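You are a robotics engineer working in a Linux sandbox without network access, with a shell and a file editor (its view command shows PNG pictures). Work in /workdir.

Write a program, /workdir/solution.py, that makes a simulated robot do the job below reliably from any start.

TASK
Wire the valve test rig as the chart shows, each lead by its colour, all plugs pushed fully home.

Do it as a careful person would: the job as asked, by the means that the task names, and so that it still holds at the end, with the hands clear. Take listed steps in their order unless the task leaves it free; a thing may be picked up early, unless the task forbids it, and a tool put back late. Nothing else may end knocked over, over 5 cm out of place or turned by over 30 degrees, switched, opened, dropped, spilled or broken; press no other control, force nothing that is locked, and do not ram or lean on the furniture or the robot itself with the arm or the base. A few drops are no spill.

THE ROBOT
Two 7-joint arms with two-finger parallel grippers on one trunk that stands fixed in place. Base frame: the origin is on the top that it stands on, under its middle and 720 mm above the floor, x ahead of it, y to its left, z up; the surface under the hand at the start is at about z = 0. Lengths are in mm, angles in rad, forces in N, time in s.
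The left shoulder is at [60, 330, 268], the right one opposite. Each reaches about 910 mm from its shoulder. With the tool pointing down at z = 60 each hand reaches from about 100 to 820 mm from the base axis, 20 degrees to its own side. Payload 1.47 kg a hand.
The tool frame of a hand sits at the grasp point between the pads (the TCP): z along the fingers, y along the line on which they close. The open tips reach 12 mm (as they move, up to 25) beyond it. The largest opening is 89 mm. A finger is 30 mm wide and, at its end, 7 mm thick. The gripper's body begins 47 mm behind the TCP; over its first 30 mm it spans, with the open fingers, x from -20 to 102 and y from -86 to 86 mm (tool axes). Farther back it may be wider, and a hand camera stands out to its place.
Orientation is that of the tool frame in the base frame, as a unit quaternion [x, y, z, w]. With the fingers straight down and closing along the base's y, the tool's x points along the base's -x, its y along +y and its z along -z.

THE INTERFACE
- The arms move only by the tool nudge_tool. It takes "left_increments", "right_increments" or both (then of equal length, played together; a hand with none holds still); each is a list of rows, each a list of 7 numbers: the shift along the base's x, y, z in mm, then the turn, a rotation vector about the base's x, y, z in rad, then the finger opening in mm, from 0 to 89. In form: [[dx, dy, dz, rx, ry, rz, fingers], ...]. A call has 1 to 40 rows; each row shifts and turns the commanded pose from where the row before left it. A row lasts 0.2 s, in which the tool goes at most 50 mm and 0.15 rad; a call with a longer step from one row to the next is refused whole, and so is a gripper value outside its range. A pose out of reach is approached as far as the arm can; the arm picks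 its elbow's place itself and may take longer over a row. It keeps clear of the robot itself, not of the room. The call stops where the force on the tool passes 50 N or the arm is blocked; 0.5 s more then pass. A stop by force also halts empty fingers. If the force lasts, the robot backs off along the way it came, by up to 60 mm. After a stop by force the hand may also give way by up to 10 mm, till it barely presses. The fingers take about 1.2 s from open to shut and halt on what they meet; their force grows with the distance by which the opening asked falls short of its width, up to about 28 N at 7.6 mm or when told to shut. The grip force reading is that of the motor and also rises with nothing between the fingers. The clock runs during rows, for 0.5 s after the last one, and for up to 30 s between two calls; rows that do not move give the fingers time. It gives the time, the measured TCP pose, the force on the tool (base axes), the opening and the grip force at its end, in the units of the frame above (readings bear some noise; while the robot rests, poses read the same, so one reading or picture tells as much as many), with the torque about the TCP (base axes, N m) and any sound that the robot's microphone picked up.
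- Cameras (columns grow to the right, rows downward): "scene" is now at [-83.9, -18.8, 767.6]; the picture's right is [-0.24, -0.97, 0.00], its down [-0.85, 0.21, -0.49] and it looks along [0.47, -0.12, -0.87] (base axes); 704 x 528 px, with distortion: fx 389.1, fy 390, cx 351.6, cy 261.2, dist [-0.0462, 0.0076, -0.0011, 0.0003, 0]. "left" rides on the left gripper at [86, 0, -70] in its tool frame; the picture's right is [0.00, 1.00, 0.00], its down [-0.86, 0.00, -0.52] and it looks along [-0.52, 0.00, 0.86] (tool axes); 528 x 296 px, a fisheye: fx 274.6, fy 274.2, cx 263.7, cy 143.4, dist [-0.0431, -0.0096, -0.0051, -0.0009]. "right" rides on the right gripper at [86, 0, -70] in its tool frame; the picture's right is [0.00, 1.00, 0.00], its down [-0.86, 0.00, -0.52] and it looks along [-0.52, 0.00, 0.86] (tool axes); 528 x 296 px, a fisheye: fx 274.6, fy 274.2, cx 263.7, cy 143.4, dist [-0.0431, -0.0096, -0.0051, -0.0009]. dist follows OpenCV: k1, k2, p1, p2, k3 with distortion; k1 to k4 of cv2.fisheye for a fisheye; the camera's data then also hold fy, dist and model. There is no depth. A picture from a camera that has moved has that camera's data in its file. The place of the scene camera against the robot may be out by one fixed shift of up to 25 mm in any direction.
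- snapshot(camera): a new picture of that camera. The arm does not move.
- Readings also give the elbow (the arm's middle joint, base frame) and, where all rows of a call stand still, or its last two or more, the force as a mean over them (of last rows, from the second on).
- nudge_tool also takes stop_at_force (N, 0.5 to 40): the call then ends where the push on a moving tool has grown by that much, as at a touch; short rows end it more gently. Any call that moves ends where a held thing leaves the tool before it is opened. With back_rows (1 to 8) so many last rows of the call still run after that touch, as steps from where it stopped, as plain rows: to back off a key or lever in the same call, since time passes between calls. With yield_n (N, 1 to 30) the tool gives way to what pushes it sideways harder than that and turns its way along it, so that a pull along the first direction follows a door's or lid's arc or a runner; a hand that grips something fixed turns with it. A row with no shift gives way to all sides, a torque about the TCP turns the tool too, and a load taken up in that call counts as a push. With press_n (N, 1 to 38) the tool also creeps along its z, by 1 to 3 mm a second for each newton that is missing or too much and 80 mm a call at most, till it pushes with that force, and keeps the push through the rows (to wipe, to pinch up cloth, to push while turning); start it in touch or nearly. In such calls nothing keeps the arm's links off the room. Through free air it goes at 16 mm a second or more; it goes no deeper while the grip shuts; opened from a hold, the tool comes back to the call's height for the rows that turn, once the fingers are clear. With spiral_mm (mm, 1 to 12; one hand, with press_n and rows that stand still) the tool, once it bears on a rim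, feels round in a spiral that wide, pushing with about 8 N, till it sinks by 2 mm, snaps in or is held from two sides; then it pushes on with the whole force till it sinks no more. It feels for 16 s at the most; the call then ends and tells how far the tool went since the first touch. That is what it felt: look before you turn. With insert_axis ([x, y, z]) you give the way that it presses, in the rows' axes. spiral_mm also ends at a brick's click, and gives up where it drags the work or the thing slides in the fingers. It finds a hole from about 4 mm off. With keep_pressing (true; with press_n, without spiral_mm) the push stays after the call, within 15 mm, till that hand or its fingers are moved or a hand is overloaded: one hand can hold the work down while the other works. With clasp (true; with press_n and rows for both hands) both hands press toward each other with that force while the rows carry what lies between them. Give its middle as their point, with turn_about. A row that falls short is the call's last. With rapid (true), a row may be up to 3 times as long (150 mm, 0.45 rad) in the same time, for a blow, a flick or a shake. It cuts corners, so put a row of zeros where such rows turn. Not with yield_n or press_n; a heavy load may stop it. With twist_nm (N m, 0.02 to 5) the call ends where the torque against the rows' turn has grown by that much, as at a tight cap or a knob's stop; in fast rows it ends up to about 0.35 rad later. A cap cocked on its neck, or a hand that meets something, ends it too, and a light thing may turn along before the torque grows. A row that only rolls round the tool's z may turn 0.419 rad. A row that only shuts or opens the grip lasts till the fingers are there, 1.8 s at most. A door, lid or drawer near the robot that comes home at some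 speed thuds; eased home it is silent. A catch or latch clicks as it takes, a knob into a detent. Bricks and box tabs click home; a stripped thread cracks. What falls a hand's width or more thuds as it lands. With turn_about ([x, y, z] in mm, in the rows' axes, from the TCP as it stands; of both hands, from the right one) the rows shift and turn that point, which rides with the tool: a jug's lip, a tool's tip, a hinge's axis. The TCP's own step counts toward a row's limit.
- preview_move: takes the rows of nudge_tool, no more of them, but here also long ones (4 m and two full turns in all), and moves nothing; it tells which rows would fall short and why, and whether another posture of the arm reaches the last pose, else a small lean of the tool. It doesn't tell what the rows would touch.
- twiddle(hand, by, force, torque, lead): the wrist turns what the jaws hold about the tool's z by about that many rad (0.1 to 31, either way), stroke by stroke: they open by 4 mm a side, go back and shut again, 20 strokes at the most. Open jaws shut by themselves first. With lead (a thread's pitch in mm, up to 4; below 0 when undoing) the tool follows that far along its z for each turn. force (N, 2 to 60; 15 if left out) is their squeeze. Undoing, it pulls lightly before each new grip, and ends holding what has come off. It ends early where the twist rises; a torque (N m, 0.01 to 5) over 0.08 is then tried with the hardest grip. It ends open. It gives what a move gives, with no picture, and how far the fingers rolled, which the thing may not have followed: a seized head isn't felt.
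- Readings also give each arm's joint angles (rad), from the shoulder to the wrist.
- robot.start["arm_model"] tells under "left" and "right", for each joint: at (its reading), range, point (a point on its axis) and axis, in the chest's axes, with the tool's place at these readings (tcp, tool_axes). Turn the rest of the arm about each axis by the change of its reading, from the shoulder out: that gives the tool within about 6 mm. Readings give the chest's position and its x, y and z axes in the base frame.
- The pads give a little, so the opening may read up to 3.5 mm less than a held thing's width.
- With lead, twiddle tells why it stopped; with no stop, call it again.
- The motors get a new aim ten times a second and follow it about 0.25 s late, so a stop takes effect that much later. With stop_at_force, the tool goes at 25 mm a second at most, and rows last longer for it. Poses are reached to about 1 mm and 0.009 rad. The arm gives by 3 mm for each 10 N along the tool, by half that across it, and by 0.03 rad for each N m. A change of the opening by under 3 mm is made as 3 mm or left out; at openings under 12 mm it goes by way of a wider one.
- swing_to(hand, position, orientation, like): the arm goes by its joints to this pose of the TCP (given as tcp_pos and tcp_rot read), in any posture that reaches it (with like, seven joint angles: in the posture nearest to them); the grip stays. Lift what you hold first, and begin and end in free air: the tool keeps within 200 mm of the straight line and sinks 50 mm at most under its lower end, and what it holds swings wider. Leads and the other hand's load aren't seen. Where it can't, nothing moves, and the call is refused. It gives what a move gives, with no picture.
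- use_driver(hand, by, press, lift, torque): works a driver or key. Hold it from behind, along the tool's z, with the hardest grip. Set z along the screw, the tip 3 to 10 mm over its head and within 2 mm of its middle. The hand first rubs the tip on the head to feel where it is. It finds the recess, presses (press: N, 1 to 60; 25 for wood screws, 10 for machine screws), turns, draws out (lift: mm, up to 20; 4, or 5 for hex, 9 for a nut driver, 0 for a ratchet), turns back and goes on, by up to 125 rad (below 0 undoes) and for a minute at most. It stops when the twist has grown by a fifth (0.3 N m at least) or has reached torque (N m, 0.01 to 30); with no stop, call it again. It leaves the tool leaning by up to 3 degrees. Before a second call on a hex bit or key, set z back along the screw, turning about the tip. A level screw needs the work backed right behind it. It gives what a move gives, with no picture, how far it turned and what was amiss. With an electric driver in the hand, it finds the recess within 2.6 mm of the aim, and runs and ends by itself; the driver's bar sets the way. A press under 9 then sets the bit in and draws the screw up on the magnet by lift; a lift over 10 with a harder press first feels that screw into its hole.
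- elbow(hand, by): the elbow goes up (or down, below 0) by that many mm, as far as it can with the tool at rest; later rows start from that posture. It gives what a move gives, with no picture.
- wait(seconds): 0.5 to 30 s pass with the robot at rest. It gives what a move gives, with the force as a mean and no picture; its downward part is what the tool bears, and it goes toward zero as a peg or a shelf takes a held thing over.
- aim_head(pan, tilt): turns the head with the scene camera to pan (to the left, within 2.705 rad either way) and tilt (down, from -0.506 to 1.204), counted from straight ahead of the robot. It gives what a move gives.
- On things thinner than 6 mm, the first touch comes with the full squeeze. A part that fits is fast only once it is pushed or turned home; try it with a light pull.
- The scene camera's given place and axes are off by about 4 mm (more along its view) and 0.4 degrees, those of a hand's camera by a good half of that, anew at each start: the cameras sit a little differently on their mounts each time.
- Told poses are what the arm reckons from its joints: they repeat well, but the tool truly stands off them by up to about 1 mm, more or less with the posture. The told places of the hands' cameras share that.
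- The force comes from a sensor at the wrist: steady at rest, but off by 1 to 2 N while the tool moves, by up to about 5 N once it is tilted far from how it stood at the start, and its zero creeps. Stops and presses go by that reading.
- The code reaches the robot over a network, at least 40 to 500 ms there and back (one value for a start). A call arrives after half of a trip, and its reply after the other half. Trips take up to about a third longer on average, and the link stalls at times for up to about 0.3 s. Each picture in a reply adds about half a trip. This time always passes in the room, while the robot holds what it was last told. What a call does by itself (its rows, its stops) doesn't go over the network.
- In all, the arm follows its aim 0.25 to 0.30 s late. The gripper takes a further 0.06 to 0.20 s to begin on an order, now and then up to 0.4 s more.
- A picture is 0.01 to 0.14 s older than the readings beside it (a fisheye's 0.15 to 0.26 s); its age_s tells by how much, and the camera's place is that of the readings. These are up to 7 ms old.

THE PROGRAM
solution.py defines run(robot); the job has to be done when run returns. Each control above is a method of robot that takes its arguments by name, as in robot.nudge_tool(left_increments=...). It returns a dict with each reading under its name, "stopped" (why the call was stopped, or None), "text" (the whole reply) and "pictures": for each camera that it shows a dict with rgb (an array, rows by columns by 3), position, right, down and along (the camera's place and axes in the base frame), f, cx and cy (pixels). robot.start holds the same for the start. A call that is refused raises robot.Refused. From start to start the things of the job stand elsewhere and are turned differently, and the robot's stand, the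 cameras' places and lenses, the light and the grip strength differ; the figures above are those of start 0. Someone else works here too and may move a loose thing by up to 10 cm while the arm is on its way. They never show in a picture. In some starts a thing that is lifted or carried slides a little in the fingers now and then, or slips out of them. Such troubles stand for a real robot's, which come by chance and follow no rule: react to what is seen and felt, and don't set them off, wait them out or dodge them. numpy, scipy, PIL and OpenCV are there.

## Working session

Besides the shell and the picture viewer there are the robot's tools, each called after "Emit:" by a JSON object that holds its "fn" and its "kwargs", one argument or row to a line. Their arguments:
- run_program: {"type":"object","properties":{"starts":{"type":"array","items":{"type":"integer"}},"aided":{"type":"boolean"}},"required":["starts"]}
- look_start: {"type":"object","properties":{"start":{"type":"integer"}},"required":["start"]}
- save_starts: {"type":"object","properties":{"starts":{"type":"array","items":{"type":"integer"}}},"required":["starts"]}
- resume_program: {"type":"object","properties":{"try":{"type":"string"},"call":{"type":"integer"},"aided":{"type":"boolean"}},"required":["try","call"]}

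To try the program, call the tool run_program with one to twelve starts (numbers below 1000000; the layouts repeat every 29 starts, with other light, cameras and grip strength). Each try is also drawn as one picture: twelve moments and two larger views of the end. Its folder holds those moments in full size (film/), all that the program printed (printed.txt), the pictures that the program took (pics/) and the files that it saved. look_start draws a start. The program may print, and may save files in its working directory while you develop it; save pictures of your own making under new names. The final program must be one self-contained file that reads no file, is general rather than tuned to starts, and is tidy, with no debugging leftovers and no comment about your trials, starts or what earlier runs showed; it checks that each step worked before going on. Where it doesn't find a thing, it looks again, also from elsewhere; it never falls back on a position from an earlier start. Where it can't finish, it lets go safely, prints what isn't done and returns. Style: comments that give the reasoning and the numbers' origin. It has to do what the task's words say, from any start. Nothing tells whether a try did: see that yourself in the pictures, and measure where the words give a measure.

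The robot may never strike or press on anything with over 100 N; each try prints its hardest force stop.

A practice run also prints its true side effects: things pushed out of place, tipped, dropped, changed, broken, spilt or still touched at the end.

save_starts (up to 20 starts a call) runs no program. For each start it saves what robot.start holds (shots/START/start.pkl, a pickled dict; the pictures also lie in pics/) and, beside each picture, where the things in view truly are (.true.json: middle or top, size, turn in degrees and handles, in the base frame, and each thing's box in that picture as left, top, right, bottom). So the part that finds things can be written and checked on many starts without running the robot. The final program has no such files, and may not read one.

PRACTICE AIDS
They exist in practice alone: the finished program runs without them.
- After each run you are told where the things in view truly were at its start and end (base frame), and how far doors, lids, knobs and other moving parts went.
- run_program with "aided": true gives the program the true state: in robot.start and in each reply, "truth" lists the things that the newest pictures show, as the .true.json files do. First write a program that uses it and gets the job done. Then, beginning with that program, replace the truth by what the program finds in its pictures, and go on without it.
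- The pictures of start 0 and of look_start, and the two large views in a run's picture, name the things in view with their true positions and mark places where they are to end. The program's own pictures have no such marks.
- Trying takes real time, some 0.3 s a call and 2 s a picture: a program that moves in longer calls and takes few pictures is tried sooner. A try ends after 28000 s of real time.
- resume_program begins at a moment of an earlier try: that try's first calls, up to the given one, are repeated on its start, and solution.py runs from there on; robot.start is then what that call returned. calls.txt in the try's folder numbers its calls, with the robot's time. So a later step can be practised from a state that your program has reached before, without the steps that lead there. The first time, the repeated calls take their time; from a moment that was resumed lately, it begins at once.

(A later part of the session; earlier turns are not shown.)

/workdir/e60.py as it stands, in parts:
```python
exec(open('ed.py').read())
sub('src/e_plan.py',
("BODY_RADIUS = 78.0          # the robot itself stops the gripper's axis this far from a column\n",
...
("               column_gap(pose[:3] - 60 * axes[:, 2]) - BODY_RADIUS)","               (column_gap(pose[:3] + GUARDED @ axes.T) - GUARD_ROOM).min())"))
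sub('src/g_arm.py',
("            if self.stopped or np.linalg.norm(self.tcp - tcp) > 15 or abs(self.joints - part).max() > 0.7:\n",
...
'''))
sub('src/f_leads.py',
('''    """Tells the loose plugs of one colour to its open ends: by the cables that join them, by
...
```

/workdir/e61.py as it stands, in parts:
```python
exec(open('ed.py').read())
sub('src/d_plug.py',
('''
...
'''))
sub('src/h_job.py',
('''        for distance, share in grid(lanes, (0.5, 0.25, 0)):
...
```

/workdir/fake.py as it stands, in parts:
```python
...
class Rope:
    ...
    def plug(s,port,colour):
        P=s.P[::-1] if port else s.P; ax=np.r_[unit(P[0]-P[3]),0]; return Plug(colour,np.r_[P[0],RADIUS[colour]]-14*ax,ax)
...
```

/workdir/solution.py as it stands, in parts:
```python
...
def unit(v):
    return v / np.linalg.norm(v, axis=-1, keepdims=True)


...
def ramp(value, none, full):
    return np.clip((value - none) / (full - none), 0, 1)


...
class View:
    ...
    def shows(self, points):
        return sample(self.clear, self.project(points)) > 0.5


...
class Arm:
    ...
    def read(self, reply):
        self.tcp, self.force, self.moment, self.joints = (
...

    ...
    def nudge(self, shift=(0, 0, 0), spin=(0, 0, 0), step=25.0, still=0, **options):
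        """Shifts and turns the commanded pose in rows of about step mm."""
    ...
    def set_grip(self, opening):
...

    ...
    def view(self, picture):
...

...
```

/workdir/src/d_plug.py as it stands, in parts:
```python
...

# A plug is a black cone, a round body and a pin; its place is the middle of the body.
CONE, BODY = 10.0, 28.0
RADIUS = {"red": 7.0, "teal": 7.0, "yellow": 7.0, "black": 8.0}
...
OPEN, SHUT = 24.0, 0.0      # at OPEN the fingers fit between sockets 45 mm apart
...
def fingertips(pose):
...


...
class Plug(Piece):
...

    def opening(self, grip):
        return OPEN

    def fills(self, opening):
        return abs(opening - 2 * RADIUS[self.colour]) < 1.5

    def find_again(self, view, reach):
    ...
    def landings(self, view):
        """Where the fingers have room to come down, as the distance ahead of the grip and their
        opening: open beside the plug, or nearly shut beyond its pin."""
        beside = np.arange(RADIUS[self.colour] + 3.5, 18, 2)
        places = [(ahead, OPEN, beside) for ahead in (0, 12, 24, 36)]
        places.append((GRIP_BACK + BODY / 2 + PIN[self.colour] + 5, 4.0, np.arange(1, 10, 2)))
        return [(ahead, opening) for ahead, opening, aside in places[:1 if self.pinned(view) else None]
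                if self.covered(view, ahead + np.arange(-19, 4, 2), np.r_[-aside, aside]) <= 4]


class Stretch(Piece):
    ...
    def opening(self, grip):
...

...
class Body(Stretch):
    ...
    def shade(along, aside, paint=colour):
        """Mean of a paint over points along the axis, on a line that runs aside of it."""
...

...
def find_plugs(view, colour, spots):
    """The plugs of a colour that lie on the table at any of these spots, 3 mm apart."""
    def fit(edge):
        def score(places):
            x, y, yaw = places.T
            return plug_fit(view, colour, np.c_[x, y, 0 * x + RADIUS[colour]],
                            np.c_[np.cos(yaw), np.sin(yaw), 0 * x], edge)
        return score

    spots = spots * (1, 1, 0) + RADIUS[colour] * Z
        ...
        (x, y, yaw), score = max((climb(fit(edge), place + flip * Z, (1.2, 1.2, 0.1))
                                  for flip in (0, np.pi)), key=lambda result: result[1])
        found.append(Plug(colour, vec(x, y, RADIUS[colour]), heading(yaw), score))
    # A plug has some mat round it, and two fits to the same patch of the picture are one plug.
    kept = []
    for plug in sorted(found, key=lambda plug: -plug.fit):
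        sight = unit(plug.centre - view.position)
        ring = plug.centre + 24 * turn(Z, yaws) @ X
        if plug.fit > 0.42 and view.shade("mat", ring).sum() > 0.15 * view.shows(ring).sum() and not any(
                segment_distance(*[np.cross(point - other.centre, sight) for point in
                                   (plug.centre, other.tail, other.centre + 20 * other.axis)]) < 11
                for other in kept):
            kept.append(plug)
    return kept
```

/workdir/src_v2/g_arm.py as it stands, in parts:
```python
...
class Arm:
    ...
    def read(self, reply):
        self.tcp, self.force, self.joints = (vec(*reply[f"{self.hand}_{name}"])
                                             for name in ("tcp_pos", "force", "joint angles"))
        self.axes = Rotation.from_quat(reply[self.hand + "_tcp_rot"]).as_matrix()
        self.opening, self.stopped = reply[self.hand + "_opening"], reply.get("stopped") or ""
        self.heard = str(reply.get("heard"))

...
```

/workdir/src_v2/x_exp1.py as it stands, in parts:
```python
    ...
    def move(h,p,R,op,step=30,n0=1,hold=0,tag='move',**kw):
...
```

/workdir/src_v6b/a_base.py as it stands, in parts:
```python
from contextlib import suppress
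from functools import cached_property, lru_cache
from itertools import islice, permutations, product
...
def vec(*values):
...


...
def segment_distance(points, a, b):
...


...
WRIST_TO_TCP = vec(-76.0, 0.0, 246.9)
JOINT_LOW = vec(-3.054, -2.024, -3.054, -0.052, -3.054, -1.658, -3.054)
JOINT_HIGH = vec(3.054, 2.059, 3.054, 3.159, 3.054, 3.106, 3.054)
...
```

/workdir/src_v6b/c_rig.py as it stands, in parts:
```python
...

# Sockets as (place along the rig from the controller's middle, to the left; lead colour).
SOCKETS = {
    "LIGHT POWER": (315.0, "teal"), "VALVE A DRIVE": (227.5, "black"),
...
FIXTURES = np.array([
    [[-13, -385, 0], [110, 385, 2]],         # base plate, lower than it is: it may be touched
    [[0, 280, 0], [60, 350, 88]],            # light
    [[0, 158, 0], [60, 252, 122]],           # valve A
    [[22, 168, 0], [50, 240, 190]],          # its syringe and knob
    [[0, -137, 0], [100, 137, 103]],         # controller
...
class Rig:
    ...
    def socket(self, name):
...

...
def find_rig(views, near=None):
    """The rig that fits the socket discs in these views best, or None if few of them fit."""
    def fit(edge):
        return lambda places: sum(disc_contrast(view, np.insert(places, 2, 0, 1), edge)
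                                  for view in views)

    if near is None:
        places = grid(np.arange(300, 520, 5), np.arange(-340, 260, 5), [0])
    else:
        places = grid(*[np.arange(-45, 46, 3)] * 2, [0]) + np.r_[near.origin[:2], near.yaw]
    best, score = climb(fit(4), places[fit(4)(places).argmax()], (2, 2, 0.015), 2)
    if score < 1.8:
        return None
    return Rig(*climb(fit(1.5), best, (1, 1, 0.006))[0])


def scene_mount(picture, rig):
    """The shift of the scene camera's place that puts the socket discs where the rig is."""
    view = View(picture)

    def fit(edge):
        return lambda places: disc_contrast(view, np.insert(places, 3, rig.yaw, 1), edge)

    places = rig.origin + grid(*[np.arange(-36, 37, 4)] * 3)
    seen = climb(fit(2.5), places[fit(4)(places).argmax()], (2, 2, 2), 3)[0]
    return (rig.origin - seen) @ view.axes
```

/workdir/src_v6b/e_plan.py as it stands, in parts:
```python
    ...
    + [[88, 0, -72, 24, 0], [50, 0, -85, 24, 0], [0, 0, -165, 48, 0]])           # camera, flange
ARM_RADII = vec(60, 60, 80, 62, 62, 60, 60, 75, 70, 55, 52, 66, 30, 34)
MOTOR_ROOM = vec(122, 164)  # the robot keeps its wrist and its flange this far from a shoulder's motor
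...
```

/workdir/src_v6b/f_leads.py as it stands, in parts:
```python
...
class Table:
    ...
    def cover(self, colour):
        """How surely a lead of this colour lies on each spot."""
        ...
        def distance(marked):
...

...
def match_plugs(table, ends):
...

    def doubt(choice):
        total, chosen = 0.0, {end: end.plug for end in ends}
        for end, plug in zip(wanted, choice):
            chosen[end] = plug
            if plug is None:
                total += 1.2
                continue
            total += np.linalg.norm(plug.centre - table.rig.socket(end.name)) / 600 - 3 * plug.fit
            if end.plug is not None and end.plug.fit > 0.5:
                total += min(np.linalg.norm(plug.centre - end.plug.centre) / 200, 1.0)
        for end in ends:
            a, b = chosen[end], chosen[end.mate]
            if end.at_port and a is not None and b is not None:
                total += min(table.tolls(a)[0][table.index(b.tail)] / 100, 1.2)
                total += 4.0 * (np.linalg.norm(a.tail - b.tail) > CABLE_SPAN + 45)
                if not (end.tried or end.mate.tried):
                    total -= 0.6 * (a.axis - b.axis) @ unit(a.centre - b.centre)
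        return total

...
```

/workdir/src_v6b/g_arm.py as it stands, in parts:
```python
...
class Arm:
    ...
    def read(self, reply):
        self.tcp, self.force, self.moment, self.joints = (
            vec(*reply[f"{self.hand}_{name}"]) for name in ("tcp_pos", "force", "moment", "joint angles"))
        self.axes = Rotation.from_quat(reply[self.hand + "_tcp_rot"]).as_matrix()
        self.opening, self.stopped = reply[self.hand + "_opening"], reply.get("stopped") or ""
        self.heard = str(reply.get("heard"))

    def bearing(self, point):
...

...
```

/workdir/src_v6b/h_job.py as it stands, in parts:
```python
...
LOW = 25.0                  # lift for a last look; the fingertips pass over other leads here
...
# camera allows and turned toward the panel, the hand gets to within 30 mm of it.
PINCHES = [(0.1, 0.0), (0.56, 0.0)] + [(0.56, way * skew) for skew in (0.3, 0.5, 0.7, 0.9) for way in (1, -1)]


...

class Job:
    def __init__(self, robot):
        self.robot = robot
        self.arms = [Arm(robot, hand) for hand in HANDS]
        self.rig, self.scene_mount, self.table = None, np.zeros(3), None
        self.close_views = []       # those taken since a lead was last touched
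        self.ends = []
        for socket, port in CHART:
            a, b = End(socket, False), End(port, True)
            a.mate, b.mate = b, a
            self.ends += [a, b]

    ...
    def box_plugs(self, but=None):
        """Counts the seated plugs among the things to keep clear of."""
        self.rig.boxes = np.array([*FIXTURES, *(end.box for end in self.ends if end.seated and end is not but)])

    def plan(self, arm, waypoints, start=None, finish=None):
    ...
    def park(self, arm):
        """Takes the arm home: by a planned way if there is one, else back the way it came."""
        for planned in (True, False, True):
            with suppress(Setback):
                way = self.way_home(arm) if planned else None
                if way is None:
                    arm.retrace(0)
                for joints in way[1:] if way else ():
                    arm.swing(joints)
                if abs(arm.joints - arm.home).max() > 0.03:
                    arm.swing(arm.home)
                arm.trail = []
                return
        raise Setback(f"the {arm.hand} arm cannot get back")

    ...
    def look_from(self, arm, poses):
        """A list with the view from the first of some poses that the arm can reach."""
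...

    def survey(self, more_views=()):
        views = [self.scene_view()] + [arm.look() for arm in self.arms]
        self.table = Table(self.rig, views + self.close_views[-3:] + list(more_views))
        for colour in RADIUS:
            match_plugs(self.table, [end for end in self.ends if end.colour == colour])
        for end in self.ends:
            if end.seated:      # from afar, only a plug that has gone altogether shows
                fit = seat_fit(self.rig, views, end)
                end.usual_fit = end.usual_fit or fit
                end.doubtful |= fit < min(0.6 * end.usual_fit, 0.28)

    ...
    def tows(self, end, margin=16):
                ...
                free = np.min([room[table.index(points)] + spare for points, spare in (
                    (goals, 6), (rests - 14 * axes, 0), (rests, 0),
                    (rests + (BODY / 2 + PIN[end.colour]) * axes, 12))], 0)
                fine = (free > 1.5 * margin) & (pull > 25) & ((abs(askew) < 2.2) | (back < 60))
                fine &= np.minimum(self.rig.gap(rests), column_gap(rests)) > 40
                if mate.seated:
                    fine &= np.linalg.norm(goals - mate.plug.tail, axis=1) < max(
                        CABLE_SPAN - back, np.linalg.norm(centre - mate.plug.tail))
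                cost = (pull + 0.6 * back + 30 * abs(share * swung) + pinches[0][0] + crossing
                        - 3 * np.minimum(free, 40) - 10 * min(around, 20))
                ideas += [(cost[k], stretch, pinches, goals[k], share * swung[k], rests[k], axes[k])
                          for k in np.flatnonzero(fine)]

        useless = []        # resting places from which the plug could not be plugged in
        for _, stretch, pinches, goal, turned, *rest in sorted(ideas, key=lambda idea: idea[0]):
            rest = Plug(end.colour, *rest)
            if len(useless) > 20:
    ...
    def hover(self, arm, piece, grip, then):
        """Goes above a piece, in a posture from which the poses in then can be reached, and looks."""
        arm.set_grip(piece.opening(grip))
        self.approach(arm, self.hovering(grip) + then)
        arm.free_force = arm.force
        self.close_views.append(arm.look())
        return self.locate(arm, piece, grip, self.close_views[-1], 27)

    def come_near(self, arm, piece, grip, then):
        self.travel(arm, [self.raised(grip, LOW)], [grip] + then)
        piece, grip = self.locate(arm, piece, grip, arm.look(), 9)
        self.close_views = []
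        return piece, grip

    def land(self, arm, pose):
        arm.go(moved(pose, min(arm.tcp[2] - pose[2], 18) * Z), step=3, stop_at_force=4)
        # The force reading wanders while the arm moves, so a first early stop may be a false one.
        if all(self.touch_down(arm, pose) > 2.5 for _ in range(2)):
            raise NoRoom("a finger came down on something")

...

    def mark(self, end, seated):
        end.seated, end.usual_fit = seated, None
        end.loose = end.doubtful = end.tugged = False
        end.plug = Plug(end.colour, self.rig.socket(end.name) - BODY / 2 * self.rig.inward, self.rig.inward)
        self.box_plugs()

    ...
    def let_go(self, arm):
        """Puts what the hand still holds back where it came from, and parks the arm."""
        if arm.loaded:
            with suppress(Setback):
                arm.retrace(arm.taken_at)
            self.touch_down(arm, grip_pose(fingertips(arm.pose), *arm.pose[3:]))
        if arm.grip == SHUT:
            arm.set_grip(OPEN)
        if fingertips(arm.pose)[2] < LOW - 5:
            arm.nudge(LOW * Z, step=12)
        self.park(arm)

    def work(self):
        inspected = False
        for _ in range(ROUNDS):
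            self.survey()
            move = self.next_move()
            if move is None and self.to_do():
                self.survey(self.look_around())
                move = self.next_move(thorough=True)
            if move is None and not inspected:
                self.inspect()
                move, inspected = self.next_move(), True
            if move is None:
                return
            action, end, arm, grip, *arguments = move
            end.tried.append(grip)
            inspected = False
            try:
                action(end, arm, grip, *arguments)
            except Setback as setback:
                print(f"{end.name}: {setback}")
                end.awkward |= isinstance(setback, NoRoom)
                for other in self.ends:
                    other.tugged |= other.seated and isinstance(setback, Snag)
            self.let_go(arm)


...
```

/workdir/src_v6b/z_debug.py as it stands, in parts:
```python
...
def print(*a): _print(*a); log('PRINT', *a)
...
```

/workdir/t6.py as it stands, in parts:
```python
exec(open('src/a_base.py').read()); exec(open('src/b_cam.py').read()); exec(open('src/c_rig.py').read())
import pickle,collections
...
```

View /workdir/v/a.png

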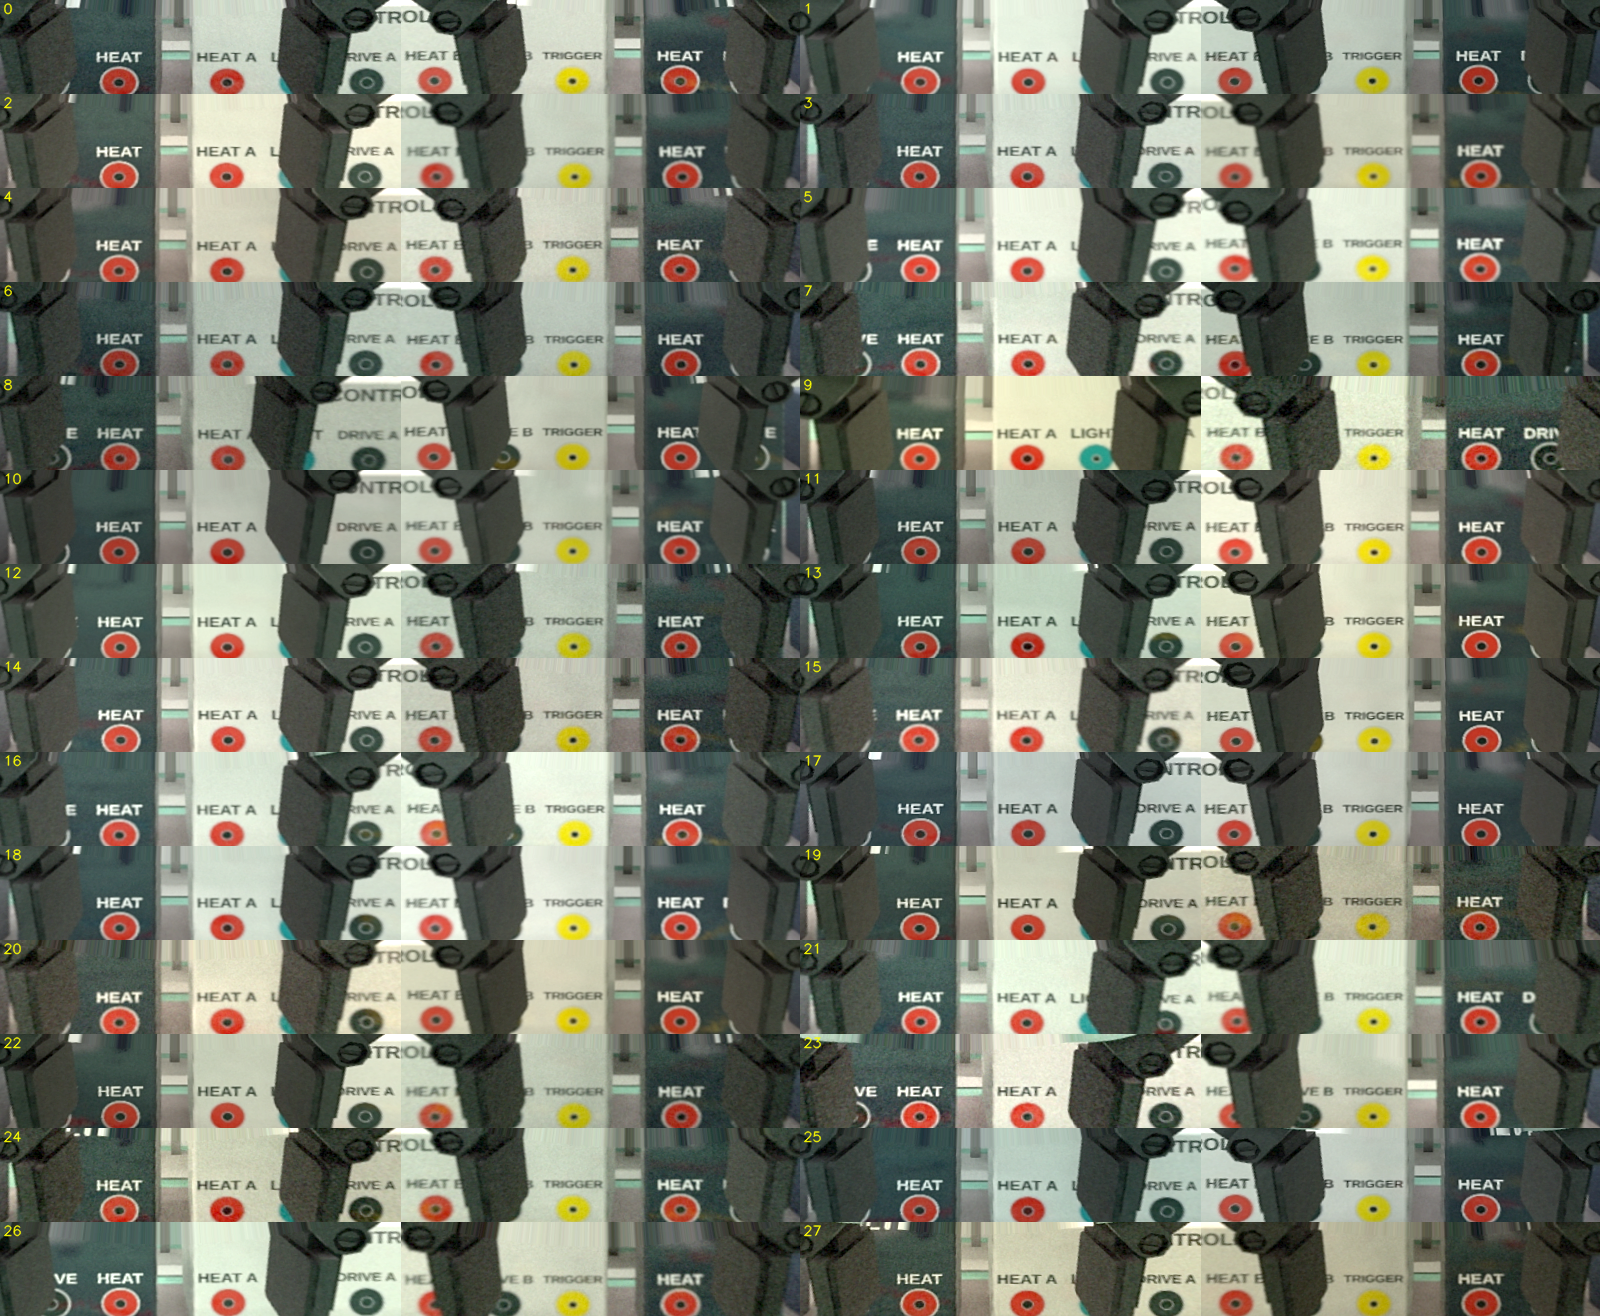

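```bash
cd /workdir && cat > e70.py <<'E'
def sub(f,old,new):
    p='src/'+f; s=open(p).read(); assert s.count(old)==1,(f,old,s.count(old)); open(p,'w').write(s.replace(old,new))
sub('a_base.py','from contextlib import suppress\n','''"""Wires the valve test rig as its chart shows.

The rig is found by its coloured sockets, and each hand camera is calibrated on its own fingers.
Then the work goes in rounds: both arms stand back, the three cameras survey the mat, and one arm
makes one move. It picks up a plug and pushes it into its socket until it snaps, or it first tows
the lead to where the plug can be gripped. Each move is checked by sight and by feel. One that
fails is undone, and the next survey decides anew. Last, every plug is inspected from close by.

Lengths are in mm, angles in rad and forces in N. The sizes of the rig, the leads and the robot's
parts were measured in camera pictures. Where the rig and the leads are is always seen afresh.
"""
from contextlib import suppress
''')
sub('a_base.py','JOINT_LOW = vec(','# The joints\' ranges, from the same source.\nJOINT_LOW = vec(')
sub('c_rig.py','# Sockets as (place along the rig from the controller\'s middle, to the left; lead colour).\n',
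 '# Sockets by their labels, as (place along the rig from the controller\'s middle, to the left;\n# colour). Neighbours in one housing are 45 mm apart.\n')
sub('c_rig.py','''    if near is None:
        places''','''    if near is None:        # wherever the arms could work on it, in steps of half a disc's radius
        places''')
sub('c_rig.py','''    if score < 1.8:
''','''    if score < 1.8:         # a disc that shows well counts nearly 1
''')
sub('c_rig.py','''    """The shift of the scene camera's place that puts the socket discs where the rig is."""
''','''    """The shift of the scene camera's place that puts the socket discs where the rig is. The
    search covers the 25 mm by which that place may be out, and the error of its axes."""
''')
sub('d_plug.py','''# A plug is a black cone, a round body and a pin; its place is the middle of the body.
''','''# A plug is a black cone, a round body and a pin, of these lengths and radii. Its place is the
# middle of the body.
''')
sub('d_plug.py','''        return abs(opening - 2 * RADIUS[self.colour]) < 1.5
''','''        """Whether shut fingers that stand this far apart hold its body, and nothing with it."""
        return abs(opening - 2 * RADIUS[self.colour]) < 1.5
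''')
sub('d_plug.py','''        opening: open beside the plug, or nearly shut beyond its pin."""''',
'''        opening: open beside the plug, or nearly shut beyond its pin. The fingertips are 7 mm
        thick, and the rear 20 mm of a leaning finger come lower than a cable is high."""''')
sub('d_plug.py','''    def opening(self, grip):
        return 17 + 12''','''    def opening(self, grip):
        """5 mm of play on each side, and more for a cable that runs askew between the fingers."""
        return 17 + 12''')
sub('d_plug.py','''        if plug.fit > 0.42 and view.shade("mat", ring).sum() > 0.15 * view.shows(ring).sum() and not any(
                segment_distance(*[np.cross(point - other.centre, sight) for point in
                                   (plug.centre, other.tail, other.centre + 20 * other.axis)]) < 11
                for other in kept):
''','''        on_mat = view.shade("mat", ring).sum() > 0.15 * view.shows(ring).sum()
        if plug.fit > 0.42 and on_mat and not any(
                segment_distance(*[np.cross(point - other.centre, sight) for point in
                                   (plug.centre, other.tail, other.centre + 20 * other.axis)]) < 11
                for other in kept):
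''')
sub('d_plug.py','''    """The plugs of a colour that lie on the table at any of these spots, 3 mm apart."""''',
'''    """The plugs of a colour that lie on the table at any of these spots, 3 mm apart. A plug in
    plain view fits with 0.7 or more, and one with a cable across it with about 0.5."""''')
sub('e_plan.py','''ARM_RADII = vec(''','''# The radii of the balls that enclose an arm; arm_balls places them.
ARM_RADII = vec(''')
sub('h_job.py','''        if arm.grip == SHUT:
            arm.set_grip(OPEN)
        if fingertips(arm.pose)[2] < LOW - 5:
            arm.nudge(LOW * Z, step=12)
        self.park(arm)
''','''        with suppress(Setback):
            if arm.grip == SHUT:
                arm.set_grip(OPEN)
            if fingertips(arm.pose)[2] < LOW - 5:
                arm.nudge(LOW * Z, step=12)
        self.park(arm)
''')
sub('h_job.py','''            except Setback as setback:
''','''            except (Setback, self.robot.Refused) as setback:
''')
sub('h_job.py','''    def work(self):
''','''    def work(self):
        """Makes moves until none is left. What the survey misses is sought from other places."""
''')
sub('h_job.py','''PINCHES = [(0.1, 0.0), (0.56, 0.0)] + [(0.56, way * skew) for skew in (0.3, 0.5, 0.7, 0.9) for way in (1, -1)]
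''','''PINCHES = [(0.1, 0.0)] + [(0.56, skew) for skew in (0.0, 0.3, -0.3, 0.5, -0.5, 0.7, -0.7, 0.9, -0.9)]
''')
sub('h_job.py','''class Job:
''','''class Job:
    """What is known of the rig and the leads, and the moves that wire them."""

''')
sub('h_job.py','''        self.rig.boxes = np.array([*FIXTURES, *(end.box for end in self.ends if end.seated and end is not but)])
''','''        plugs = [end.box for end in self.ends if end.seated and end is not but]
        self.rig.boxes = np.array([*FIXTURES, *plugs])
''')
sub('h_job.py','''    def survey(self, more_views=()):
''','''    def survey(self, more_views=()):
        """Finds the loose plugs, and checks that the seated ones are still there."""
''')
sub('h_job.py','''        """Goes above a piece, in a posture from which the poses in then can be reached, and looks."""
''','''        """Goes above a piece, in a posture from which the poses in then can be reached, and looks.
        The survey is good to some 5 mm; what lies over 27 mm off has moved, or is another thing."""
''')
sub('h_job.py','''    def come_near(self, arm, piece, grip, then):
''','''    def come_near(self, arm, piece, grip, then):
        """A last look, with the piece so near the fingertips that the camera's errors cancel."""
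''')
sub('h_job.py','''    def land(self, arm, pose):
''','''    def land(self, arm, pose):
        """Sets the fingertips on the mat. On a cable they stop 3 to 6 mm above it."""
''')
sub('h_job.py','''    def mark(self, end, seated):
''','''    def mark(self, end, seated):
        """Notes whether an end's plug is in its socket."""
''')
sub('h_job.py','''        end.plug = Plug(end.colour, self.rig.socket(end.name) - BODY / 2 * self.rig.inward, self.rig.inward)
''','''        inward = self.rig.inward
        end.plug = Plug(end.colour, self.rig.socket(end.name) - BODY / 2 * inward, inward)
''')
sub('h_job.py','''            cost = (pull +''','''            cost = (pull +''') if False else None
sub('h_job.py','''                cost = (pull + 0.6 * back''','''                # In mm of towing: best is a short tow, near the plug, with room at both ends.
                cost = (pull + 0.6 * back''')
sub('f_leads.py','''    def doubt(choice):
''','''    def doubt(choice):
        """Any plug that fits by over 0.5 is better than none; a cable too short rules a pair out."""
''')
E
python3 e70.py && ./mk.sh final && awk 'length>104 {print FILENAME":"NR": "length": "$0}' solution.py; python3 - <<'E'
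import ast,re
src=open('/workdir/solution.py').read(); t=ast.parse(src)
names=[a.asname or a.name for n in ast.walk(t) if isinstance(n,(ast.Import,ast.ImportFrom)) for a in n.names]
names+=[n.name for n in ast.walk(t) if isinstance(n,(ast.FunctionDef,ast.ClassDef))]
names+=[x.id for n in t.body if isinstance(n,ast.Assign) for g in n.targets for x in ast.walk(g) if isinstance(x,ast.Name)]
names+=[n.attr for n in ast.walk(t) if isinstance(n,ast.Attribute) and isinstance(n.ctx,ast.Store)]
print('used once:',[n for n in set(names) if len(re.findall(r'\b'+n+r'\b',src))<2])
print([l.strip() for l in src.split('\n') if re.search(r'trial|earlier|debug|\bstarts?\b \d|open\(',l)])
E
```

```text
1723 solution.py
solution.py:638: 106:         (15, 7, 24.9, 0, 0.5), (-15, 7, 24.9, 0, 0.5),                                     # their corners
solution.py:894: 107:         return distance(np.any([(self.cover(colour) > 0.5) & (apart > (12 if colour == plug.colour else 6))
solution.py:963: 106:             vec(*reply[f"{self.hand}_{name}"]) for name in ("tcp_pos", "force", "moment", "joint angles"))
solution.py:1263: 107:                 views += self.look_from(arm, [np.r_[place, arm.bearing(place) + turned * arm.side, -0.3, 0]
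solution.py:1279: 105:         """The way in to a seat: from above the neighbouring plugs, with the pin 16 mm from the panel."""
solution.py:1419: 105:         return sum(ramp(segment_distance(other.plug.centre, near, near + 170 * unit(far - near)), 55, 20)
used once: []
[]
```

```bash
cd /workdir && cat > e71.py <<'E'
def sub(f,old,new):
    p='src/'+f; s=open(p).read(); assert s.count(old)==1,(f,old,s.count(old)); open(p,'w').write(s.replace(old,new))
sub('f_leads.py','"""Any plug that fits by over 0.5 is better than none; a cable too short rules a pair out."""','"""The cost of a choice. The fit counts most, unless the cable could not span a pair."""')
sub('h_job.py','good to some 5 mm;','good to a few mm;')
sub('d_plug.py','''or nearly shut beyond its pin. The fingertips are 7 mm
        thick, and the rear 20 mm of a leaning finger come lower than a cable is high."""''','''or nearly shut beyond its pin. The points tested lie
        under the fingertips, which are 7 mm thick."""''')
sub('e_plan.py','''        (15, 7, 24.9, 0, 0.5), (-15, 7, 24.9, 0, 0.5),                                     # their corners''','''        (15, 7, 24.9, 0, 0.5), (-15, 7, 24.9, 0, 0.5),                                     # corners''')
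sub('f_leads.py','''        return distance(np.any([(self.cover(colour) > 0.5) & (apart > (12 if colour == plug.colour else 6))
                                for colour in RADIUS], 0))''','''        others = [(self.cover(colour) > 0.5) & (apart > (12 if colour == plug.colour else 6))
                  for colour in RADIUS]
        return distance(np.any(others, 0))''')
sub('g_arm.py','''        self.tcp, self.force, self.moment, self.joints = (
            vec(*reply[f"{self.hand}_{name}"]) for name in ("tcp_pos", "force", "moment", "joint angles"))''','''        self.tcp, self.force, self.joints = (
            vec(*reply[f"{self.hand}_{name}"]) for name in ("tcp_pos", "force", "joint angles"))''')
sub('h_job.py','''                views += self.look_from(arm, [np.r_[place, arm.bearing(place) + turned * arm.side, -0.3, 0]
                                              for turned in (0.4, 1.0, -0.4)])''','''                yaws = arm.bearing(place) + arm.side * vec(0.4, 1.0, -0.4)
                views += self.look_from(arm, [np.r_[place, yaw, -0.3, 0] for yaw in yaws])''')
sub('h_job.py','"""The way in to a seat: from above the neighbouring plugs, with the pin 16 mm from the panel."""','"""The way to a seat: from above the neighbouring plugs, with the pin 16 mm off the panel."""')
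sub('h_job.py','''        return sum(ramp(segment_distance(other.plug.centre, near, near + 170 * unit(far - near)), 55, 20)
''','''        far = near + 170 * unit(far - near)
        return sum(ramp(segment_distance(other.plug.centre, near, far), 55, 20)
''')
E
python3 e71.py && grep -n "moment" src/*.py; ./mk.sh final && awk 'length>104 {print FILENAME":"NR": "length}' solution.py; ./mk.sh; timeout 550 python3 fake.py 28 2>&1 | tail -5
```

```text
src/z_debug.py:36:                'M', np.round(100 * np.array(r[h + '_moment'])).astype(int), 'op', r[h + '_opening'], 'g', r[h + '_grasp_force'], gap, 'HEARD ' + str(r['heard']) if r.get('heard') else '', (r.get('stopped') or '')[:90])
1725 solution.py
1798 solution.py
28 [ 423 -138] OK 20 c566 7s/1s tBR:T(-54,-115,93|b18 t0.6 s-0.5 d26) tL:HA(-35,16,-83|b24 t0.6 s-0.7 d53) !no room for  tL:L(-82,106,-103|b25 t0.1 s0.0 d72) tBL:LP(-34,370,64|b18 t0.6 s-0.3 d96) !comb !unreachable
```

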